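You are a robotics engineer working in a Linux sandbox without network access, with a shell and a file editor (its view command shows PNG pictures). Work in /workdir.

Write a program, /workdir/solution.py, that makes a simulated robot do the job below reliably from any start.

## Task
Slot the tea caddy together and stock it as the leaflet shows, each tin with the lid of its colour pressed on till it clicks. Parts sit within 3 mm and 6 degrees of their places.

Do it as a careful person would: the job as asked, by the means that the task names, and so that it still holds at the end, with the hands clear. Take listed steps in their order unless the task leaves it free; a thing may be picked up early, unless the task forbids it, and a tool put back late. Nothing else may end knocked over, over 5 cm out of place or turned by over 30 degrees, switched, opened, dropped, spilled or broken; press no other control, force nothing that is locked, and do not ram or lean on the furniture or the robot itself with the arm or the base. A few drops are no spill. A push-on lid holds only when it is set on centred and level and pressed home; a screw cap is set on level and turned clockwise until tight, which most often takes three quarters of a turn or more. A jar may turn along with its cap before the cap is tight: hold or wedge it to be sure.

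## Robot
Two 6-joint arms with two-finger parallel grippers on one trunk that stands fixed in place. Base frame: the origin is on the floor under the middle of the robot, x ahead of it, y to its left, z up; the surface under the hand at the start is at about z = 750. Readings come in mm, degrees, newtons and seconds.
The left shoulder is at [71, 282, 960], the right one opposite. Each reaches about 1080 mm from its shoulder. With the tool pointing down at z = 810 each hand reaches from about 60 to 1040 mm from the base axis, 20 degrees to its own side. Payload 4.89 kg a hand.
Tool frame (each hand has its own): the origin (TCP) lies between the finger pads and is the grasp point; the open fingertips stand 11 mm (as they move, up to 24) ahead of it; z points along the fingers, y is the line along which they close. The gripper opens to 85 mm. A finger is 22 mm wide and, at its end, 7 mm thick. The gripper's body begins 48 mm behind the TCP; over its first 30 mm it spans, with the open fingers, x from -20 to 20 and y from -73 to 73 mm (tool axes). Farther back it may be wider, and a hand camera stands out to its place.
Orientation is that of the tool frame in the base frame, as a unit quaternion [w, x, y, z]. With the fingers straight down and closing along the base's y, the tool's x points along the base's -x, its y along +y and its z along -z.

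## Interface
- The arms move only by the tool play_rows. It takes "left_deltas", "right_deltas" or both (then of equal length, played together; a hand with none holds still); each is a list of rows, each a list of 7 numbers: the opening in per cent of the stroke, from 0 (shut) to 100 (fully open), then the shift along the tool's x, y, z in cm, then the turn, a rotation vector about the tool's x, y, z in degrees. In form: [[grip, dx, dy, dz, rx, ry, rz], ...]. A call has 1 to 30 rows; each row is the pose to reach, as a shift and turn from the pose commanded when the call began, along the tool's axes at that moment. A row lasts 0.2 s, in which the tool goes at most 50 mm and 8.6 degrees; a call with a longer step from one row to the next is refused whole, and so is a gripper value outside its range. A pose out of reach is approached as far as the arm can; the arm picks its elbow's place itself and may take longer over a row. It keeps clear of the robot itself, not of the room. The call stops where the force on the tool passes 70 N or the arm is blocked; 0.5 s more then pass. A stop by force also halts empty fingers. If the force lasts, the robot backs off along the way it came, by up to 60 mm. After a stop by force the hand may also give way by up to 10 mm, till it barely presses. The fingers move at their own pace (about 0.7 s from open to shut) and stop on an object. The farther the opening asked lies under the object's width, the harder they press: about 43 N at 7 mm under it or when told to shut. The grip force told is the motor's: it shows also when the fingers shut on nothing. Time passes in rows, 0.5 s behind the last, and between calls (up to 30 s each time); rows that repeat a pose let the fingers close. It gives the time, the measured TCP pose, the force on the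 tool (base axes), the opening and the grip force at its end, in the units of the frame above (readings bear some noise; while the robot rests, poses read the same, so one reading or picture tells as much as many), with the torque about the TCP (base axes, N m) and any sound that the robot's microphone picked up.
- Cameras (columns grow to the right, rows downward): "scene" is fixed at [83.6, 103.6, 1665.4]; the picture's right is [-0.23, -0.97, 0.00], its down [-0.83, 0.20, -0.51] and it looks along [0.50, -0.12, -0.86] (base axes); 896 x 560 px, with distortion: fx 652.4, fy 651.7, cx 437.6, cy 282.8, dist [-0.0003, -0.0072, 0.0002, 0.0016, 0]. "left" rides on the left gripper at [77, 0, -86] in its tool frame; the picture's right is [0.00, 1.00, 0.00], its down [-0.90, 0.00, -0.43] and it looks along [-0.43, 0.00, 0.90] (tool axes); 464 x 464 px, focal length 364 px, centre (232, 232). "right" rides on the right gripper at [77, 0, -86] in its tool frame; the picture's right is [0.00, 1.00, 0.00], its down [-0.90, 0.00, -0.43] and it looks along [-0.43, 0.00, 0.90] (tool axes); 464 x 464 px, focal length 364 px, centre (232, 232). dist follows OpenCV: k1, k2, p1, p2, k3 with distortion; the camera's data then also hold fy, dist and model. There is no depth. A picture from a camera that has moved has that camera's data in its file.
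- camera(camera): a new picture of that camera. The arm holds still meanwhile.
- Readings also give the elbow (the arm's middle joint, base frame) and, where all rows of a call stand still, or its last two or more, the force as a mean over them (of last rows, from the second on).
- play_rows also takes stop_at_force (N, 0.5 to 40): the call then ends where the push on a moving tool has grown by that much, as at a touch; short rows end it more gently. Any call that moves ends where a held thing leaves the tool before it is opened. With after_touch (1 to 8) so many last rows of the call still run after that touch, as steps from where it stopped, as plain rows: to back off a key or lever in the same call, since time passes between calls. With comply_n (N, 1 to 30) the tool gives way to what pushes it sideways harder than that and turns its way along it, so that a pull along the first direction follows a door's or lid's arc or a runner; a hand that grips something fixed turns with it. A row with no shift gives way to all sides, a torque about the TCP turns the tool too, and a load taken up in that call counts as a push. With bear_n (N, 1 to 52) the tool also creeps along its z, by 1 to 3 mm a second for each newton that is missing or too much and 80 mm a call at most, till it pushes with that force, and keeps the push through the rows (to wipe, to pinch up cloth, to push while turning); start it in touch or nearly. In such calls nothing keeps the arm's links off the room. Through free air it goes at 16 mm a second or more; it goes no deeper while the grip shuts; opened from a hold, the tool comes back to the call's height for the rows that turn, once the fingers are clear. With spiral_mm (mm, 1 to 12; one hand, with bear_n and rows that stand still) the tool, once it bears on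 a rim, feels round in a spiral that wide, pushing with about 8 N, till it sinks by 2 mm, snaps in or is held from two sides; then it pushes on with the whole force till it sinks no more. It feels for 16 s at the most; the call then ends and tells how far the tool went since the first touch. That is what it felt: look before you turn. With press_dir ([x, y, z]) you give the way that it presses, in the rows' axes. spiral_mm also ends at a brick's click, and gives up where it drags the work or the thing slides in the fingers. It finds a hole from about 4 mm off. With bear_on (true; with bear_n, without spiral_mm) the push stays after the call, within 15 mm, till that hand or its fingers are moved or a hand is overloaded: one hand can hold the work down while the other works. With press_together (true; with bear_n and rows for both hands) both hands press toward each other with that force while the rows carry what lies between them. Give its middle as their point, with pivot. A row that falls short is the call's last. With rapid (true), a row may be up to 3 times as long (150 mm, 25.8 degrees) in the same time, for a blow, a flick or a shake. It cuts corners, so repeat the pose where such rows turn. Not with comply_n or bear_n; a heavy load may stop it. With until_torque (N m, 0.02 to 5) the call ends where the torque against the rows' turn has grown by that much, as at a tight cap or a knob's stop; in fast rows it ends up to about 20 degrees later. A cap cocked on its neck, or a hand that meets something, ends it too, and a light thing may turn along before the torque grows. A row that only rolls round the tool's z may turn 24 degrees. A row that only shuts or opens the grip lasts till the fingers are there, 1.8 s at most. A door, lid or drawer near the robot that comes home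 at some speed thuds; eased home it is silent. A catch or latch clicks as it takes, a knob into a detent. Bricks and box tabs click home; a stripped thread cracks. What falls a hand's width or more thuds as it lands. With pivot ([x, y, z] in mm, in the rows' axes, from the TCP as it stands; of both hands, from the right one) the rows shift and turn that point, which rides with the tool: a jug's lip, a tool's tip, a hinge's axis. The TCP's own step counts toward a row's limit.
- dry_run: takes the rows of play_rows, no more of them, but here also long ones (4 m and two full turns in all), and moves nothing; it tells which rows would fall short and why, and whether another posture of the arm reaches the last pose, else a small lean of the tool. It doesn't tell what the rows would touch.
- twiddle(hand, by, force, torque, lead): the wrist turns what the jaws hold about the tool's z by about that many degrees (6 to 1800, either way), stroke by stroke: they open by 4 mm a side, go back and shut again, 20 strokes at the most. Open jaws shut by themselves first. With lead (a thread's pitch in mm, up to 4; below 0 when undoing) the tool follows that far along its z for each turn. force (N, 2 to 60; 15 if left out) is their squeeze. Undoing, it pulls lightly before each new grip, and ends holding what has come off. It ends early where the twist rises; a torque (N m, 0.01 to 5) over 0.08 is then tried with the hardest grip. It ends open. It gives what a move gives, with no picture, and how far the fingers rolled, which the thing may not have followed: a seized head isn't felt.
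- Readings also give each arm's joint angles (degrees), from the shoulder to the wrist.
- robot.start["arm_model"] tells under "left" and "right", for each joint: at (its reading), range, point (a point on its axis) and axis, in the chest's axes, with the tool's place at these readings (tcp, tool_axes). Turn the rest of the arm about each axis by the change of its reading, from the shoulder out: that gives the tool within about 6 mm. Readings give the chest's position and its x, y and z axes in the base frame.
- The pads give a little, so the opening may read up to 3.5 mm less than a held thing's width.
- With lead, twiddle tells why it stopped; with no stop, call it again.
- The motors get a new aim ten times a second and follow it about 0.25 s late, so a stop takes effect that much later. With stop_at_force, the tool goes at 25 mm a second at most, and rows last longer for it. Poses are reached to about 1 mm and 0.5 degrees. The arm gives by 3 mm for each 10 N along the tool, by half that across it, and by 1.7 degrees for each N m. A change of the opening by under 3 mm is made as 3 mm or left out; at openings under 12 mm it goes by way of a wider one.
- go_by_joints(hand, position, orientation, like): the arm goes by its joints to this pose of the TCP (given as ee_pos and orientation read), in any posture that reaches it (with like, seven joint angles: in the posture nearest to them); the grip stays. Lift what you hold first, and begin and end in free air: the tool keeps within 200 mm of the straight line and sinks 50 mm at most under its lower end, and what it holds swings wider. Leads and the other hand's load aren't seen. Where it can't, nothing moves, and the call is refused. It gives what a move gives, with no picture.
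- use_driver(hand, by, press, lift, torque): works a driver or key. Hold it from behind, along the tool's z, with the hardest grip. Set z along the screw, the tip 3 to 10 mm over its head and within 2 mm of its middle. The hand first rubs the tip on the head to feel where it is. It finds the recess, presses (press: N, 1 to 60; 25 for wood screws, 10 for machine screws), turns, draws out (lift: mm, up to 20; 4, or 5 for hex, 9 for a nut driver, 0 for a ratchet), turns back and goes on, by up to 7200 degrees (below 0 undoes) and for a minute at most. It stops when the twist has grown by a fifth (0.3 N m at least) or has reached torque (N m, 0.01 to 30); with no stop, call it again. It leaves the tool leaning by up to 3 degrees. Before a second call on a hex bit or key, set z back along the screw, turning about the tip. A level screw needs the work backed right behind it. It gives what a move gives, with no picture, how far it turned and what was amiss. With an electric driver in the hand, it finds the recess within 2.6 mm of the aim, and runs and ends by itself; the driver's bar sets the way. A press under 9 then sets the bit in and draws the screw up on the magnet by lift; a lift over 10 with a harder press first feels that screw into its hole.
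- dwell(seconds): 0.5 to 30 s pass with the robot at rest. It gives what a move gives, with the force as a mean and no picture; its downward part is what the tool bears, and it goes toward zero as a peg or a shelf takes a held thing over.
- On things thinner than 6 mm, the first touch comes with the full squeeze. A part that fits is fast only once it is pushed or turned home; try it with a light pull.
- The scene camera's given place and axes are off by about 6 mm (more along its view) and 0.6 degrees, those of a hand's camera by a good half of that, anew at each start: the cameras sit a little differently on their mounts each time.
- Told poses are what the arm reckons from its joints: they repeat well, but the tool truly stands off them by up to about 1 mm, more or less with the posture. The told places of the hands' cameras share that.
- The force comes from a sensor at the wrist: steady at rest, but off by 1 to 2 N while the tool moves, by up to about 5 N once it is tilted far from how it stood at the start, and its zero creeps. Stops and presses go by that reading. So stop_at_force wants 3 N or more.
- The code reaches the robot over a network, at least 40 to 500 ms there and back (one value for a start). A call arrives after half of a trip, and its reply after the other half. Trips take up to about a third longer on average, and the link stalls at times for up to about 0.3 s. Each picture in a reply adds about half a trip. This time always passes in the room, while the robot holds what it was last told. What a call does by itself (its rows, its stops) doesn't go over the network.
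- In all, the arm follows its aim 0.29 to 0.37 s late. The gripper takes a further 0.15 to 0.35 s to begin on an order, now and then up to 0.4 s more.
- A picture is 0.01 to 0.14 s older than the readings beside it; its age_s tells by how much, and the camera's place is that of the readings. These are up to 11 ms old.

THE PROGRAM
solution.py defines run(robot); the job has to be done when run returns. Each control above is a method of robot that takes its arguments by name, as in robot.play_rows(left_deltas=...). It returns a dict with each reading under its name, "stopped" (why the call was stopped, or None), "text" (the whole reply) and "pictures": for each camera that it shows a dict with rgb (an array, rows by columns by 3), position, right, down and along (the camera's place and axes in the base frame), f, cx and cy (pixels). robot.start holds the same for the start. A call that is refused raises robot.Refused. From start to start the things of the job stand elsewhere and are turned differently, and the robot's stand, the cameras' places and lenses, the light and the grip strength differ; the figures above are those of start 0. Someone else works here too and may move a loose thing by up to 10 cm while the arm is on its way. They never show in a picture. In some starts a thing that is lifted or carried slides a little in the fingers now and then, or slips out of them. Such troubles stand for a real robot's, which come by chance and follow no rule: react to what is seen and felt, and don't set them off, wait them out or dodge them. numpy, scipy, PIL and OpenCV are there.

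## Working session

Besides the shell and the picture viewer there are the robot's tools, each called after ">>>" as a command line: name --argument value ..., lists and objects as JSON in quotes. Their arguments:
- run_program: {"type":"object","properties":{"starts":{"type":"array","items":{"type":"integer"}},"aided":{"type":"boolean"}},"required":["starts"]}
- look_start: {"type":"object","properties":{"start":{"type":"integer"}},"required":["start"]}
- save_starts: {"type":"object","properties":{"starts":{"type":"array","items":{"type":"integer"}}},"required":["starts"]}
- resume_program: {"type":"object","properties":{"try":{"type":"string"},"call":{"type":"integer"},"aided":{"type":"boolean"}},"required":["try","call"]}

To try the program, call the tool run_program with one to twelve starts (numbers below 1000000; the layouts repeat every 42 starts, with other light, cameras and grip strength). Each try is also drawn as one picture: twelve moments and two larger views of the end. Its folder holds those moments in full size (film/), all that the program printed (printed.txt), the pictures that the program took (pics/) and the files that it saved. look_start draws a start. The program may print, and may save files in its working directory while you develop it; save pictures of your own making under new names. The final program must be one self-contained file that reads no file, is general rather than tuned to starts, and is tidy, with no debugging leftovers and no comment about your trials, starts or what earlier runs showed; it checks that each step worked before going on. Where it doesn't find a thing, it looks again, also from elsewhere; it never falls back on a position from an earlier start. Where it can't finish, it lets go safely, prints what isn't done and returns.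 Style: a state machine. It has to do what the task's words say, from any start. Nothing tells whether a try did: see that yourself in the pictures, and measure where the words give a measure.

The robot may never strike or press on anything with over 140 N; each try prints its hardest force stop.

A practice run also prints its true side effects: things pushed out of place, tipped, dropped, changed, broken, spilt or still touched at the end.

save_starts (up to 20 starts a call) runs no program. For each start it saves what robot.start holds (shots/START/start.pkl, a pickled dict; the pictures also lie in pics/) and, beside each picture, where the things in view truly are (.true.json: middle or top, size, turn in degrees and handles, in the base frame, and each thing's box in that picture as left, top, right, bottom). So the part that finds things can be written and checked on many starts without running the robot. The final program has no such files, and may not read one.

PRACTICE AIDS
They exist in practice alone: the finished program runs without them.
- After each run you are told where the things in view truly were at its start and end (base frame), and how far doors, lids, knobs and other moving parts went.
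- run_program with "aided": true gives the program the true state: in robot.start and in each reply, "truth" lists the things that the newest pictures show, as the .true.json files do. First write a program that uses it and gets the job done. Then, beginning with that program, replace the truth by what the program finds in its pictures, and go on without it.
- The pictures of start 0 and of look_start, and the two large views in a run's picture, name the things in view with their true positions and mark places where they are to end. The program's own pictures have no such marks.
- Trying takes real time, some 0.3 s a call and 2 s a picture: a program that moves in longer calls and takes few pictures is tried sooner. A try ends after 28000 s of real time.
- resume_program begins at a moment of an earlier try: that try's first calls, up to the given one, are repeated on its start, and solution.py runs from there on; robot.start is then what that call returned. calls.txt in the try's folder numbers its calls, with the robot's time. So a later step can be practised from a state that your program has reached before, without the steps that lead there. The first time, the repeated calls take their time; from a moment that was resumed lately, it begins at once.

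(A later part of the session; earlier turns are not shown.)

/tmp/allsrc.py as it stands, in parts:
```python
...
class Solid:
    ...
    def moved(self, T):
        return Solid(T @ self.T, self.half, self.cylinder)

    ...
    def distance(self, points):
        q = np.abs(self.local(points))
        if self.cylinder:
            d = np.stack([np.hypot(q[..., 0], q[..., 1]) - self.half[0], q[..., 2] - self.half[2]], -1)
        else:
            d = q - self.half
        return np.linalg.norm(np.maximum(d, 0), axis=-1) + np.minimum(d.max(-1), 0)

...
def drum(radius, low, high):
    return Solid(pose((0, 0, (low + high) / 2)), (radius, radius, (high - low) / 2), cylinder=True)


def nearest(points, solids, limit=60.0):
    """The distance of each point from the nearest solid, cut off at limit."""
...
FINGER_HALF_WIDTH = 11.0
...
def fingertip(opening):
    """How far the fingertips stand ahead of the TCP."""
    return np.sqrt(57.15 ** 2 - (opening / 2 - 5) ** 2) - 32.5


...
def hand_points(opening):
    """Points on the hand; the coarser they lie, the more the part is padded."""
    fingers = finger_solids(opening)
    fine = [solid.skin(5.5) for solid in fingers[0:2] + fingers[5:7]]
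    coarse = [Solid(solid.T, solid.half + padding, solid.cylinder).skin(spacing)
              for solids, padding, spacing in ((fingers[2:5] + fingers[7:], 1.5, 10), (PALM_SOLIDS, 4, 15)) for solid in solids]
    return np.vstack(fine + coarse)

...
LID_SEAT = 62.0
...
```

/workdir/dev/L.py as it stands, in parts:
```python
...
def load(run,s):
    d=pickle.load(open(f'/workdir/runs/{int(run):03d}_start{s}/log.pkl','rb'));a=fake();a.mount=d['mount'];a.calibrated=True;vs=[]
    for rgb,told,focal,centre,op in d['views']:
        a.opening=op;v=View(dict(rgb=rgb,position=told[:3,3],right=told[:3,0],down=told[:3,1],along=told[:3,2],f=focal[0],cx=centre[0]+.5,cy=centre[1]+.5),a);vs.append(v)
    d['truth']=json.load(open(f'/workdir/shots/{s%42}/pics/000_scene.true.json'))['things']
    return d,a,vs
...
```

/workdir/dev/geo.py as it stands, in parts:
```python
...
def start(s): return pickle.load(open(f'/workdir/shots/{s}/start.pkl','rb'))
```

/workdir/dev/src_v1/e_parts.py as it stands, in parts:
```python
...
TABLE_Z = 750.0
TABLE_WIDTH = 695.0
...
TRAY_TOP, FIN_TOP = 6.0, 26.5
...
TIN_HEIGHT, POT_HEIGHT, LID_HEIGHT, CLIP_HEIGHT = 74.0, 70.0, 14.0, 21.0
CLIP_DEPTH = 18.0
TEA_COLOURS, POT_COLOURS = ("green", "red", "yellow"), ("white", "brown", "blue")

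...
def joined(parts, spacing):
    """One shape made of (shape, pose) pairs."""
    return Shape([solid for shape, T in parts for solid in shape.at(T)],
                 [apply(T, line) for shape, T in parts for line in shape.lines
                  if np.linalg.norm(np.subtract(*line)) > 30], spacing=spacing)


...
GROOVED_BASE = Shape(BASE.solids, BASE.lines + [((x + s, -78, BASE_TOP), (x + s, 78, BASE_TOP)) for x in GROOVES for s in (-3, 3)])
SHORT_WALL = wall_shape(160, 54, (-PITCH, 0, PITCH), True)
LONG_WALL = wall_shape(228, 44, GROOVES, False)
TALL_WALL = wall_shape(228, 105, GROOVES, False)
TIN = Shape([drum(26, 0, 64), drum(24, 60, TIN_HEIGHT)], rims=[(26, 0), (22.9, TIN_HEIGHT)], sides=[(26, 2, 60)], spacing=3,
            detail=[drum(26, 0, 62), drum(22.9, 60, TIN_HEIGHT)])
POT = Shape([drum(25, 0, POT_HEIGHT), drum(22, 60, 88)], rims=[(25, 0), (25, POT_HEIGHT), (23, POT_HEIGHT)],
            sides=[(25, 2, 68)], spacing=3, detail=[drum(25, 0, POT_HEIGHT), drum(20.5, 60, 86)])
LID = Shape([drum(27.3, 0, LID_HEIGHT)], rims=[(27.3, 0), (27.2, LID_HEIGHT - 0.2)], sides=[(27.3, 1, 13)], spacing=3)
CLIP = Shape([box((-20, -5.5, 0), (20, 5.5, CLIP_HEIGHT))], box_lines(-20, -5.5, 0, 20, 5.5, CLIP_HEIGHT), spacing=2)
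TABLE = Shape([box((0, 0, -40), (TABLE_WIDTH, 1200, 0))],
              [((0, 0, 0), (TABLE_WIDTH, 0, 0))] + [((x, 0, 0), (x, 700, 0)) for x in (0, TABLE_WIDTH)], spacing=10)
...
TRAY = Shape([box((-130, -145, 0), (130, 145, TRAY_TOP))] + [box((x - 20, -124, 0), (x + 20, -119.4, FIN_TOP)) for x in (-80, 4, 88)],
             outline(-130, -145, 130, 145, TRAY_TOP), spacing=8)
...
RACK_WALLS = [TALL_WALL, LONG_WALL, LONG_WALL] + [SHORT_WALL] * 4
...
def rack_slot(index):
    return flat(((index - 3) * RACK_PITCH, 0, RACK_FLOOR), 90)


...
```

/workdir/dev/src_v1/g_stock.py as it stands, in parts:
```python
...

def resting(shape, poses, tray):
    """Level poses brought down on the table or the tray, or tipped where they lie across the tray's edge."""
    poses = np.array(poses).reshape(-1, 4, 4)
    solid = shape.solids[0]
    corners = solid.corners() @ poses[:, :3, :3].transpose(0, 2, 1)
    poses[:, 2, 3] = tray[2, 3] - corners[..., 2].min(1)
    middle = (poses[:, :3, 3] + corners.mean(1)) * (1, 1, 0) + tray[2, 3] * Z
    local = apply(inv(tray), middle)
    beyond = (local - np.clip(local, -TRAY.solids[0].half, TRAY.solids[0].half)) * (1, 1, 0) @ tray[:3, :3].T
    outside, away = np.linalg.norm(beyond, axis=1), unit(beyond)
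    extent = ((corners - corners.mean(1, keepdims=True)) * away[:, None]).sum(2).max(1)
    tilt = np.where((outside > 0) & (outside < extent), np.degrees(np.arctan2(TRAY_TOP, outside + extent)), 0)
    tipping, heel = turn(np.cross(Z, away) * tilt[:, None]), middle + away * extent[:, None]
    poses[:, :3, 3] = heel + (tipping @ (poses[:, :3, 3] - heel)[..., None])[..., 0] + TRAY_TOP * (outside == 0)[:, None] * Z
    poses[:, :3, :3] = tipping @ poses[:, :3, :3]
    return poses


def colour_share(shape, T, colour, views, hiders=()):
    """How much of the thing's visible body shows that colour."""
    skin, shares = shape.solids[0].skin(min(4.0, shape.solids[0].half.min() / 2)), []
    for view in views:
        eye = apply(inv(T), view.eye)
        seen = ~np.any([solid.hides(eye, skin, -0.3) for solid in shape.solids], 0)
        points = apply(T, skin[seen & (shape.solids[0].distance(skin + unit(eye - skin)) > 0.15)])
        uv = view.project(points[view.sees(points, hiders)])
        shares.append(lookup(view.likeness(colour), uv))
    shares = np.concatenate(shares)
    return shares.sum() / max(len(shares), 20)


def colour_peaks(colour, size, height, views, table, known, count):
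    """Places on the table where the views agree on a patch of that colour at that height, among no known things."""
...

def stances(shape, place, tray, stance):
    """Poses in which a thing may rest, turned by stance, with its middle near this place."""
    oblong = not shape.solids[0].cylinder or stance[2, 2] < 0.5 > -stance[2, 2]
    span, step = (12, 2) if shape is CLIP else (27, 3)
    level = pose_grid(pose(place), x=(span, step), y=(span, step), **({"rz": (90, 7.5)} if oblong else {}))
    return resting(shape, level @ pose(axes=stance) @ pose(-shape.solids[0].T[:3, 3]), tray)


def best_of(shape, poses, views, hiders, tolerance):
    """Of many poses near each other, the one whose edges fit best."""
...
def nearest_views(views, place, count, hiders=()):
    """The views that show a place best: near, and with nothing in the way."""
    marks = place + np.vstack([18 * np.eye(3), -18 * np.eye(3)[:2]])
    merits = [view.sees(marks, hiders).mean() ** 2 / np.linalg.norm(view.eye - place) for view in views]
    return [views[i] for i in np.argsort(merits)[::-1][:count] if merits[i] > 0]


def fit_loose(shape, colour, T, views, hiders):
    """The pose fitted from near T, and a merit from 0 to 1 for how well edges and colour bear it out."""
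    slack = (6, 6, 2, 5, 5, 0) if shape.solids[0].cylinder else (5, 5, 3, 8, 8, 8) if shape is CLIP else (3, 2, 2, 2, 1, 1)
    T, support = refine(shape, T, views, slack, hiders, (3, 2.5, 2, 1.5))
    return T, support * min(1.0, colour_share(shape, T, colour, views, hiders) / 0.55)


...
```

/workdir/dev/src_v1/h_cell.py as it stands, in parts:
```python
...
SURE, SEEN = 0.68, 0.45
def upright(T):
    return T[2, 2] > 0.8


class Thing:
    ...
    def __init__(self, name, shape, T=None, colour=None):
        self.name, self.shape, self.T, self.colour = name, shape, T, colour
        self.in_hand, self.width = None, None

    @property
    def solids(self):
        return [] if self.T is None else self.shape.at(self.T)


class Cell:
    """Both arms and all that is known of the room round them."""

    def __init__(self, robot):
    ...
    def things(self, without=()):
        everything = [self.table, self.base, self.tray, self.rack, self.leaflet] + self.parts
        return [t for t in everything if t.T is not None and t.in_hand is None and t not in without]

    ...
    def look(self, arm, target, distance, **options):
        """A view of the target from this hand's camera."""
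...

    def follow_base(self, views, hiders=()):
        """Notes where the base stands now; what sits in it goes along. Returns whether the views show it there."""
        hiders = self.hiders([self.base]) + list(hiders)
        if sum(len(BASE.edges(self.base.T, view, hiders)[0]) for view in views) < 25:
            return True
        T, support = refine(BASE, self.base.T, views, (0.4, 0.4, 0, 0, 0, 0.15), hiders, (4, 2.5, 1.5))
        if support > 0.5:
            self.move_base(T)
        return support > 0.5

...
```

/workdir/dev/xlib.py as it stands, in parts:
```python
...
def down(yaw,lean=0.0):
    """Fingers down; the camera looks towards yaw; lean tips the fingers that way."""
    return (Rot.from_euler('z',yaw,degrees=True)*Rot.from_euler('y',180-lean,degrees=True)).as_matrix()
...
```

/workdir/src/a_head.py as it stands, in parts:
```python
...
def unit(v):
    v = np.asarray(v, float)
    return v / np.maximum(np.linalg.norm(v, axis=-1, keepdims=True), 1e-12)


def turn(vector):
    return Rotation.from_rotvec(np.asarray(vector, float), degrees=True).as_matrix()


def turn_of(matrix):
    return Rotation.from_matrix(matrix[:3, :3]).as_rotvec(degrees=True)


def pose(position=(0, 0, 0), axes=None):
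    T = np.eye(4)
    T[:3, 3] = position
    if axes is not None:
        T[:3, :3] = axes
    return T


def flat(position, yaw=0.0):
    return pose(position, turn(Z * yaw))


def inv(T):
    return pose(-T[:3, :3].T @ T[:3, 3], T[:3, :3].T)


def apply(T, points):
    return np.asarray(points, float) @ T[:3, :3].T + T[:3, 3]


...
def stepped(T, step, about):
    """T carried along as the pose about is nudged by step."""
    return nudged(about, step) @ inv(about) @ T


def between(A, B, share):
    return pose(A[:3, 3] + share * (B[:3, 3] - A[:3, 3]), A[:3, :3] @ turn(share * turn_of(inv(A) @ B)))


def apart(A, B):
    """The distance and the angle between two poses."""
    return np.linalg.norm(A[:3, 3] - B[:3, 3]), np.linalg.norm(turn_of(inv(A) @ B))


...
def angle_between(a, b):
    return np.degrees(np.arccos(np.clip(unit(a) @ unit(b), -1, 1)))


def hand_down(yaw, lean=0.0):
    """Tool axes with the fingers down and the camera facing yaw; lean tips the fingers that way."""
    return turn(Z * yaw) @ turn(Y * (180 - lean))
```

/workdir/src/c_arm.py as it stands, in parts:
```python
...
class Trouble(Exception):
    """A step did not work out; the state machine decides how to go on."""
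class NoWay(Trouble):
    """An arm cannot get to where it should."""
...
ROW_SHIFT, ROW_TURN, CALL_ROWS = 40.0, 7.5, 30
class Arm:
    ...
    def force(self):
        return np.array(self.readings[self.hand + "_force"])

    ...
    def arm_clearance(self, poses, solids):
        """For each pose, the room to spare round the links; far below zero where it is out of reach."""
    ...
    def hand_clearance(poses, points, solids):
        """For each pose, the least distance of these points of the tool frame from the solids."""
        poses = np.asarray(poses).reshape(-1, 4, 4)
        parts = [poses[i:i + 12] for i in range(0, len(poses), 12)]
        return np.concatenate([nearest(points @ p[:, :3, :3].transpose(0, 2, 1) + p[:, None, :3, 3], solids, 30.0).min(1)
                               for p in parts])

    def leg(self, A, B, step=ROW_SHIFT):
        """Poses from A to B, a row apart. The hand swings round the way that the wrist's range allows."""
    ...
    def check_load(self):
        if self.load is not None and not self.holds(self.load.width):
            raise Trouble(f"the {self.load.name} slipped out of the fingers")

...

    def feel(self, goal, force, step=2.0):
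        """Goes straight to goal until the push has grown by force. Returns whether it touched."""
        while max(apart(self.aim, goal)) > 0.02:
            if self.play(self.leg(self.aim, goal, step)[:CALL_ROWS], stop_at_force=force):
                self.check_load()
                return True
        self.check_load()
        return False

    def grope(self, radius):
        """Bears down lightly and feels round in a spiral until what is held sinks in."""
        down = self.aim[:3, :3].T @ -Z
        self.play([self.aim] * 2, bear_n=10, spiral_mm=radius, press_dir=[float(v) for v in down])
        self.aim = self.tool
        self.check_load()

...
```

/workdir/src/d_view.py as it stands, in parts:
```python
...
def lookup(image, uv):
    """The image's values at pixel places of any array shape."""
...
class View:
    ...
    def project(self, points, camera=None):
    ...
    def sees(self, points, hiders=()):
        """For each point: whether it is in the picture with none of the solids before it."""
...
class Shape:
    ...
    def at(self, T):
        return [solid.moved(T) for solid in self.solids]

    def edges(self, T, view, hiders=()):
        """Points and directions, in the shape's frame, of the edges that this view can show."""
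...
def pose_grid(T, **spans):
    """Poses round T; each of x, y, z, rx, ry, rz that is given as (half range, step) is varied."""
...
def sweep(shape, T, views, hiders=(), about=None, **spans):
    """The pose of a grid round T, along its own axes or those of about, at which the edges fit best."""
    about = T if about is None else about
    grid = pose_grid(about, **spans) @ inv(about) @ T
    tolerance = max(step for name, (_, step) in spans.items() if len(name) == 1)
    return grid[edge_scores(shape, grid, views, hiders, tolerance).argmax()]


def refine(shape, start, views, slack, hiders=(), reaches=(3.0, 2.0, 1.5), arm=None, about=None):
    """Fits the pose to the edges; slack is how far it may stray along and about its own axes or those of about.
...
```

```bash
cd /workdir; python - <<'E'
def sub(f,a,b):
    s=open(f).read(); assert s.count(a)>=1,(f,a); open(f,'w').write(s.replace(a,b,1))
f='src/e_parts.py'
sub(f,'''                  if np.linalg.norm(np.subtract(*line)) > 30], spacing=spacing)''','''                  if np.linalg.norm(np.subtract(*line)) > 30], spacing=spacing,
                 detail=[solid.moved(T) for shape, T in parts for solid in shape.detail])''')
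sub(f,"CLIP_DEPTH = 18.0\n","CLIP_DEPTH, LID_SEAT = 18.0, 63.0\n")

f='src/g_stock.py'
s=open(f).read()
i=s.index('def resting(');k=s.index('def colour_share(')
s=s[:i]+'''def resting(shape, poses, platforms):
    """Level poses brought down on the table or the nearest platform, or tipped where they lie across its edge."""
    poses = np.array(poses).reshape(-1, 4, 4)
    platform = min(platforms, key=lambda solid: solid.distance(poses[:, :3, 3].mean(0)))
    floor, rise = platform.T[2, 3] - platform.half[2], 2 * platform.half[2]
    corners = shape.solids[0].corners() @ poses[:, :3, :3].transpose(0, 2, 1)
    poses[:, 2, 3] = floor - corners[..., 2].min(1)
    middle = (poses[:, :3, 3] + corners.mean(1)) * (1, 1, 0) + floor * Z
    local = platform.local(middle)
    beyond = (local - np.clip(local, -platform.half, platform.half)) * (1, 1, 0) @ platform.T[:3, :3].T
    outside, away = np.linalg.norm(beyond, axis=1), unit(beyond)
    extent = ((corners - corners.mean(1, keepdims=True)) * away[:, None]).sum(2).max(1)
    tilt = np.where((outside > 0) & (outside < extent), np.degrees(np.arctan2(rise, outside + extent)), 0)
    tipping, heel = turn(np.cross(Z, away) * tilt[:, None]), middle + away * extent[:, None]
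    poses[:, :3, 3] = heel + (tipping @ (poses[:, :3, 3] - heel)[..., None])[..., 0] + rise * (outside == 0)[:, None] * Z
    poses[:, :3, :3] = tipping @ poses[:, :3, :3]
    return poses


'''+s[k:]
s=s.replace("def stances(shape, place, tray, stance):","def stances(shape, place, platforms, stance):").replace("pose(-shape.solids[0].T[:3, 3]), tray)","pose(-shape.solids[0].T[:3, 3]), platforms)")
s=s.replace("not shape.solids[0].cylinder or stance[2, 2] < 0.5 > -stance[2, 2]","not shape.solids[0].cylinder or stance[2, 2] < 0.5")
i=s.index('def fit_loose(')
s=s[:i]+'''def fit_loose(shape, colour, T, views, hiders, seated=False):
    """The pose fitted from near T, and a merit from 0 to 1 for how well edges and colour bear it out."""
    slack = (6, 6, 2, 5, 5, 0) if shape.solids[0].cylinder else (5, 5, 3, 8, 8, 8) if shape is CLIP else (3, 2, 2, 2, 1, 1)
    T, support = refine(shape, T, views, np.multiply(slack, (1, 1, 0.03, 0.03, 0.03, 1) if seated else 1), hiders, (3, 2.5, 2, 1.5))
    return T, support * min(1.0, colour_share(shape, T, colour, views, hiders) / 0.55)


def slot_contrast(clip, height, views, hiders):
    """How clearly the views show a slot along a clip's narrow face at that height; None if they do not show the face."""
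    x, y = np.meshgrid(np.linspace(-15, 15, 12), np.linspace(-3.6, 3.6, 13))
    points = apply(clip, np.stack([x, y, height + 0 * x], -1))
    outward = clip[:3, 2] * np.sign(height - CLIP_HEIGHT / 2)
    contrasts = []
    for view in views:
        seen = view.sees(points.reshape(-1, 3), hiders).reshape(x.shape).all(0)
        if seen.sum() > 4 and angle_between(outward, view.eye - points[6, 6]) < 62:
            profile = np.median(lookup(view.smooth, view.project(points[:, seen])).sum(2), 1)
            bends = profile - np.linspace(profile[0], profile[-1], len(profile))
            contrasts.append(np.ptp(bends) / (profile.max() + 30))
    return max(contrasts, default=None)


def find_loose(shape, colour, views, table, platforms, fins, known):
    """The likeliest pose of a loose thing among the known solids, and its merit."""
    size, height = 2 * shape.solids[0].half[0], min(2 * shape.solids[0].half[2], 20)
    height = POT_HEIGHT + 5 if shape is POT and colour == "white" else height
    best = None, 0.0
    for place in colour_peaks(colour, size, height, views, table, known, 8):
        near = nearest_views(views, place + height * Z, 5, known)
        starts = [stances(shape, place, platforms, stance) for stance in [np.eye(3)] + [turn(X * 90)] * (shape is CLIP)]
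        if shape is CLIP:
            starts += [pose_grid(fin.T @ pose((0, 0, FIN_TOP / 2 - CLIP_DEPTH)), x=(8, 2), z=(2, 2))
                       for fin in fins if fin.distance(place) < 20]
        for poses in starts if near else ():
            found = fit_loose(shape, colour, best_of(shape, poses, near, known, 2.5), near, known)
            if found[1] > best[1] and TABLE.solids[0].distance(apply(inv(table), found[0][:3, 3]) * (1, 1, 0)) < 2:
                best = found
        if best[1] > 0.7:
            break
    return best

'''
open(f,'w').write(s)

f='src/h_cell.py'
s=open(f).read()
s=s.replace('''        self.in_hand, self.width = None, None

    @property
    def solids(self):
        return [] if self.T is None else self.shape.at(self.T)
''','''        self.in_hand, self.width = None, None

    @property
    def solids(self):
        return [] if self.T is None else self.shape.at(self.T)

    @property
    def middle(self):
        return self.solids[0].T[:3, 3]
''')
i=s.index('    def follow_base(')
s=s[:i]+'''    def platforms(self):
        return [thing.solids[0] for thing in (self.tray, self.base, self.rack)]

    def riders(self, carrier):
        """The parts that stand on or in the base, the rack or the tray."""
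        return [part for part in self.things() if part in self.parts
                and carrier.solids[0].distance(part.middle * (1, 1, 0) + carrier.middle[2] * Z) < 0.1]

    def walled(self, carrier):
        """The shape of the base or the rack together with the walls that stand in it, and all that may hide them."""
        walls = [part for part in self.riders(carrier) if part.shape in RACK_WALLS and upright(part.T)]
        parts = [(carrier.shape, np.eye(4))] + [(wall.shape, inv(carrier.T) @ wall.T) for wall in walls]
        return joined(parts, 4), self.hiders([carrier] + walls)

    def shift(self, carrier, T):
        """Notes a new pose of the base, the rack or the tray; what stands on it goes along."""
        for part in self.riders(carrier):
            part.T = T @ inv(carrier.T) @ part.T
        carrier.T = T

    def follow(self, carrier, views):
        """Notes just where the views show the base or the rack. Returns False if they show that it is not there."""
        shape, hiders = self.walled(carrier)
        if sum(len(shape.edges(carrier.T, view, hiders)[0]) for view in views) < 40:
            return True
        T, support = refine(shape, carrier.T, views, (1, 1, 0, 0, 0, 0.4), hiders, (4, 2.5, 1.5))
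        if support > SURE:
            self.shift(carrier, T)
        return support > 0.55

    def relocate(self, arm, carrier):
        """Finds the base, the rack or the tray again after it has been moved."""
        shape, hiders = self.walled(carrier) if carrier is not self.tray else (TRAY, self.hiders([carrier]))
        if carrier is self.base and len(shape.solids) == 1:
            shape = GROOVED_BASE
        self.unexplored = [drum(260, 0, 130).moved(carrier.T)]
        views = []
        for _ in range(3):
            views.append(self.look(arm, carrier.middle, 440, without=[carrier], unlike=views, spread=22))
        T = sweep(shape, carrier.T, views[:2], hiders, x=(114, 6), y=(114, 6), rz=(30, 2.5))
        T = sweep(shape, T, views, hiders, x=(6, 1.5), y=(6, 1.5), rz=(2.4, 0.6))
        T, support = refine(shape, T, views, (5, 5, 0, 0, 0, 2), hiders, (4, 3, 2, 1.5))
        self.unexplored = []
        if support < SEEN:
            raise Trouble(f"the {carrier.name} is not to be found")
        self.shift(carrier, T)

    def fit(self, thing, views, seated=False):
        """The pose of a thing near where it is thought to be, and how well the views bear it out."""
        hiders = self.hiders([thing])
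        found = fit_loose(thing.shape, thing.colour, thing.T, views, hiders, seated)
        if found[1] < SURE:
            T = sweep(thing.shape, thing.T, views, hiders, x=(6, 1.5), y=(6, 1.5), z=(0 if seated else 4.5, 1.5))
            found = max(found, fit_loose(thing.shape, thing.colour, T, views, hiders, seated), key=lambda pair: pair[1])
        return found

    def fit_held(self, thing, view):
        """How the thing sits in the fingers now, as it may have slid in them; None if the view does not show it."""
        view.held, start, pads = [], view.tool @ thing.in_hand, view.tool @ pose(12 * Z)
        slack = (1.5, 1, 1.5, 1, 1.5, 0.3)
        T, support = refine(thing.shape, start, [view], slack, reaches=(5, 3, 2), about=pads)
        if support < 0.8:
            slid = sweep(thing.shape, start, [view], about=pads, x=(14, 1), z=(14, 1), ry=(20, 2))
            slid, better = refine(thing.shape, slid, [view], slack, reaches=(4, 3, 2), about=pads)
            if better > support + 0.12:
                T, support = slid, better
        view.held = thing.shape.at(T)
        slide = inv(pads) @ T @ inv(start) @ pads
        step = np.r_[slide[:3, 3], turn_of(slide)] * (1, 0, 1, 0, 1, 0)
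        return inv(view.tool) @ stepped(start, step, pads) if support > SEEN else None

    def amiss(self, parts, views):
        """Those of the parts whose places the views show without them."""
        def missing(part):
            hiders, skin = self.hiders([part]), apply(part.T, part.shape.skin)
            showing = [view for view in views if view.sees(skin, hiders).mean() > 0.6]
            return showing and colour_share(part.shape, part.T, part.colour, showing, hiders) < 0.2

        return [part for part in parts if missing(part)]

    def inspect(self, arm, thing, unlike=()):
        """A close and slanted view of a thing; of a flat one, from the side of a face."""
        solid = thing.solids[0]
        across = solid.T[:3, 1] if upright(solid.T) else solid.T[:3, 2]
        eye = unlike[-1].eye if unlike else arm.shoulder
        across = across * np.sign(across @ (thing.middle - eye)) * (-1 if unlike else 1)
        toward = None if solid.cylinder else (0.5 if upright(solid.T) else 0.9) * across - Z
        for scale in (1.0, 1.5):
            try:
                return self.look(arm, thing.middle + 0.5 * solid.half[2] * Z, scale * (190 + solid.half.max()), without=[thing],
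                                 toward=toward, unlike=unlike, size=0.6 * min(solid.half[0], 25))
            except NoWay:
                continue
        raise NoWay(f"the {thing.name} cannot be looked at")

'''
open(f,'w').write(s)
E
cat > src/i_plan.py <<'E'

# ---------------------------------------------------------------- planning a move

Grasp = collections.namedtuple("Grasp", "tool width cost")
Kind = collections.namedtuple("Kind", "turns grasps entry push")
Plan = collections.namedtuple("Plan", "arm grasp opening turn target cost")
APPROACH, JAW_PLAY, RELEASE_PLAY, LEAST_GAP = 75.0, 11.0, 6.5, 0.7


def pinch(tip, axes, width, cost):
    """The grasp that brings the middle of the fingertips to tip when they have closed to width."""
    return Grasp(pose(np.asarray(tip) - fingertip(width) * axes[:, 2], axes), width, cost)


def from_above(width, floors, leans, places=(0,), yaw=0.0, cost=0.0):
    """Grasps whose fingertips reach down to one of the floors, the first of which is the best."""
    return [pinch((x, 0, floor + FINGER_HALF_WIDTH * abs(np.sin(np.radians(lean)))), hand_down(yaw, lean), width,
                  cost + abs(lean) / 6 + abs(floor - floors[0]) / 2 + abs(x) / 6)
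            for floor, lean, x in itertools.product(floors, leans, places)]


def slanted_clip_grasps():
    """Grasps by a clip's ends that keep clear of the table both while it lies and when it stands."""
    grasps = []
    for slant, back, side in itertools.product((25, 35, 45, 55, 65), (0, 3), (90, -90)):
        sine, cosine = np.sin(np.radians(slant)), np.cos(np.radians(slant))
        tip = (0, 4.0 - back - FINGER_HALF_WIDTH * cosine, 1.5 + FINGER_HALF_WIDTH * sine)
        grasps.append(pinch(tip, turn(X * slant) @ hand_down(side), 40, back + abs(slant - 45) / 10))
    return grasps


LEANS = (0, 15, -15, 28, -28, 38, -38, 48, -48)
ROUND, TWO_WAYS = np.arange(0, 360, 15), (0, 180)
KINDS = {SHORT_WALL: Kind(TWO_WAYS, from_above(5, (30,), LEANS), 14, 18),
         LONG_WALL: Kind(TWO_WAYS, from_above(5, (20,), LEANS), 44, 22),
         TALL_WALL: Kind(TWO_WAYS, from_above(5, (78,), LEANS), 44, 22),
         TIN: Kind(ROUND, from_above(52, (48.5, 53), LEANS) + from_above(48, (65,), (0,), cost=1), 44, 0),
         POT: Kind(ROUND, from_above(50, (49, 56), LEANS), 48, 0),
         LID: Kind(ROUND, from_above(54.6, (2, 5, 7.5), LEANS), 13, 22),
         CLIP: Kind(TWO_WAYS, from_above(11, (5, 9), LEANS, (0, 9, -9)), 18, 25)}
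END_GRASPS = from_above(40, (4, 9), LEANS, yaw=90)
SLANTED_GRASPS = slanted_clip_grasps()
LYING_GRASPS = [pinch((0, depth, CLIP_HEIGHT / 2), turn(X * 90) @ hand_down(yaw), 40 if yaw % 180 else CLIP_HEIGHT, 4 - depth)
                for depth in (3.5, 1.0, -1.8) for yaw in (90, 270, 0, 180)]


def jaws(width, play):
    """An opening that leaves this much play; the gripper does not go straight to the smallest ones."""
    return max(width + play, 12.5)


def headroom(thing, T):
    """How far a thing is raised from T to be clear of its place and of all that may stand on the table."""
    return max(KINDS[thing.shape].entry + 45, TABLE_Z + 100 - T[2, 3])


class Planner:
    """Chooses the arm and the grasp with which a thing can be both picked up and put down."""

    def __init__(self, cell, thing, ignoring=()):
        self.cell, self.thing, self.kind = cell, thing, KINDS[thing.shape]
        self.room = cell.room((thing, *ignoring))
        self.turns = np.array([flat((0, 0, 0), angle) for angle in self.kind.turns])

    def cheapest(self, arm, poses, ways, opening, start):
        """The least cost of working at one of the tool poses, coming and going by the ways, and that pose's index."""
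        stops = [poses + np.c_[way, np.zeros(len(poses))][:, :, None] * (0, 0, 0, 1) for way in ways]
        spare = np.min([arm.arm_clearance(stop, self.room) for stop in [poses] + stops], 0)
        swing = np.degrees(Rotation.from_matrix(start[:3, :3].T @ poses[:, :3, :3]).magnitude())
        bounds = np.where((spare > 0) & (poses[:, 2, 2] < -0.3), np.maximum(20 - spare, 0) / 6 + swing / 150, np.inf)
        points, best = hand_points(round(opening)), (np.inf, 0)
        for i in bounds.argsort():
            if bounds[i] + 2 >= best[0]:
                break
            gap = arm.hand_clearance(poses[i], points, self.room)[0]
            if gap > LEAST_GAP:
                path = [between(poses[i], stop[i], share) for stop in stops for share in (0.1, 0.25, 0.5, 1)]
                passing = arm.hand_clearance(path, points, self.room).min()
                if passing > LEAST_GAP:
                    best = min(best, (bounds[i] + 12 / min(passing, 8) + 4 / min(gap, 8), i))
        return best

    def pick(self, arm, grasp, T):
        """The cost of taking the thing from T with this grasp, and the turn and the opening that go with it."""
        poses = T @ self.turns @ grasp.tool
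        ways = [-APPROACH * poses[:, :3, 2], np.tile(headroom(self.thing, T) * Z, (len(poses), 1))]
        for play, extra in ((JAW_PLAY, 0), (RELEASE_PLAY, 4)):
            cost, i = self.cheapest(arm, poses, ways, jaws(grasp.width, play), arm.aim)
            if cost < np.inf:
                break
        return cost + extra, self.turns[i], jaws(grasp.width, play)

    def place(self, arm, in_hand, width, targets, start):
        """The cost of the best way to put the thing, held like this, on one of the targets, and its pose there."""
        places = (np.array(targets)[:, None] @ self.turns).reshape(-1, 4, 4)
        ways = [np.array([headroom(self.thing, T) * Z for T in places])]
        cost, i = self.cheapest(arm, places @ inv(in_hand), ways, jaws(width, RELEASE_PLAY), start)
        return cost, places[i]

    def plan(self, grasps, targets, source=None):
        """The cheapest plan that takes the thing to one of the targets, or None."""
        source = self.thing.T if source is None else source
        best, least = None, np.inf
        options = [(grasp.cost + (0 if arm.calibrated else 6) + (2 if arm.parked else 0), arm, grasp)
                   for arm in self.cell.arms for grasp in grasps]
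        for cost, arm, grasp in sorted(options, key=lambda option: option[0]):
            if cost + 4 > least or not len(targets):
                break
            picking, turned, opening = self.pick(arm, grasp, source)
            if cost + picking + 2 < least:
                placing, target = self.place(arm, inv(grasp.tool), grasp.width, targets, source @ turned @ grasp.tool)
                if cost + picking + placing < least:
                    least = cost + picking + placing
                    best = Plan(arm, grasp, opening, turned, target, least)
        return best

    def free_spots(self, count=5):
        """Places on the table or the tray with the most room round them, well within reach."""
        cell = self.cell
        u, v = np.meshgrid(np.arange(60, TABLE_WIDTH - 60, 15), np.arange(45, 520, 15))
        places = apply(cell.table.T, np.stack([u, v, 0 * u], -1).reshape(-1, 3))
        beyond = np.abs(apply(inv(cell.tray.T), places))[:, :2] - TRAY.solids[0].half[:2]
        places[:, 2] += TRAY_TOP * (beyond.max(1) < 0)
        solids = [s for s in self.room if s.distance(places - 3 * Z).min() > 0 or s.T[2, 3] > TABLE_Z + TRAY_TOP]
        room = nearest(places + 10 * Z, solids, 110.0)
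        merits = np.where((np.abs(beyond.max(1)) > 34) & (room > 42), room, -np.inf)
        span = np.linalg.norm(places - cell.left.shoulder, axis=1)
        merits -= np.maximum(np.maximum(span - 800, 380 - span), 0) / 2
        spots = []
        while len(spots) < count and merits.max() > -np.inf:
            spots.append(places[merits.argmax()])
            merits[np.linalg.norm(places - spots[-1], axis=1) < 70] = -np.inf
        return spots

    def resting_places(self, lying=False):
        """Poses in which the thing can be set down for a while."""
        cell, shape = self.cell, self.thing.shape
        if shape in RACK_WALLS:
            slots = [cell.rack.T @ rack_slot(i) for i in range(len(RACK_WALLS))]
            walls = [part.T[:3, 3] for part in cell.things([self.thing]) if part.shape in RACK_WALLS]
            gaps = [min([np.linalg.norm(slot[:3, 3] - wall) for wall in walls] + [90]) for slot in slots]
            return [slot for slot, gap in zip(slots, gaps) if gap > max(max(gaps) - 5, 25)]
        yaws = (0,) if shape.solids[0].cylinder else range(0, 360 if lying else 180, 30)
        stance = pose(axes=turn(X * 90 * lying)) @ pose(-shape.solids[0].T[:3, 3])
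        return [resting(shape, flat(spot, yaw) @ stance, cell.platforms()[:1])[0] for spot in self.free_spots() for yaw in yaws]

    def stopover(self, goal=None):
        """A plan that sets the thing down out of the way, and so that it can go on from there to goal; or None."""
        def first(grasps, places, good):
            while places:
                plan = self.plan(grasps, places)
                if plan is None or good(plan.target):
                    return plan
                places = [T for T in places if not any(apart(T @ turned, plan.target) < (1, 1) for turned in self.turns)]
            return None

        def handy(T):
            return goal is None or self.plan(self.kind.grasps, [goal], T) is not None

        stands = self.resting_places()
        if self.thing.shape is not CLIP:
            return first(self.kind.grasps, stands, handy)
        if upright(self.thing.T):
            return first(self.kind.grasps + END_GRASPS, stands, handy)
        return (first(SLANTED_GRASPS, stands, handy)
                or first(LYING_GRASPS, self.resting_places(lying=True), lambda T: self.plan(SLANTED_GRASPS, stands, T)))

E
```

```text
(no output)
```

```bash
cd /workdir; python - <<'E'
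import json
print([t['name'] for t in json.load(open('/workdir/shots/20/pics/000_scene.true.json'))['things']])
def sub(f,a,b):
    s=open(f).read(); assert s.count(a)>=1,(f,a); open(f,'w').write(s.replace(a,b,1))
sub('src/i_plan.py',"if not any(apart(T @ turned, plan.target) < (1, 1) for turned in self.turns)]","if min(max(apart(T @ turned, plan.target)) for turned in self.turns) > 1]")
f='src/c_arm.py'
s=open(f).read();i=s.index('    def feel(');k=s.index('    def grope(')
s=s[:i]+'''    def feel(self, *goals, force, step):
        """Goes through the poses until the push has grown by force. Returns whether it touched."""
        path, touched = [T for A, B in zip((self.aim,) + goals, goals) for T in self.leg(A, B, step)], False
        while path and not touched:
            touched, path = bool(self.play(path[:CALL_ROWS], stop_at_force=force)), path[CALL_ROWS:]
            self.check_load()
        return touched

'''+s[k:]
open(f,'w').write(s)
E
```

```text
['caddy base', 'short wall', 'short wall', 'short wall', 'short wall', 'long wall', 'long wall', 'tall wall', 'green tea tin', 'red tea tin', 'yellow tea tin', 'white pot', 'white name clip', 'brown pot', 'brown name clip', 'blue pot']
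```

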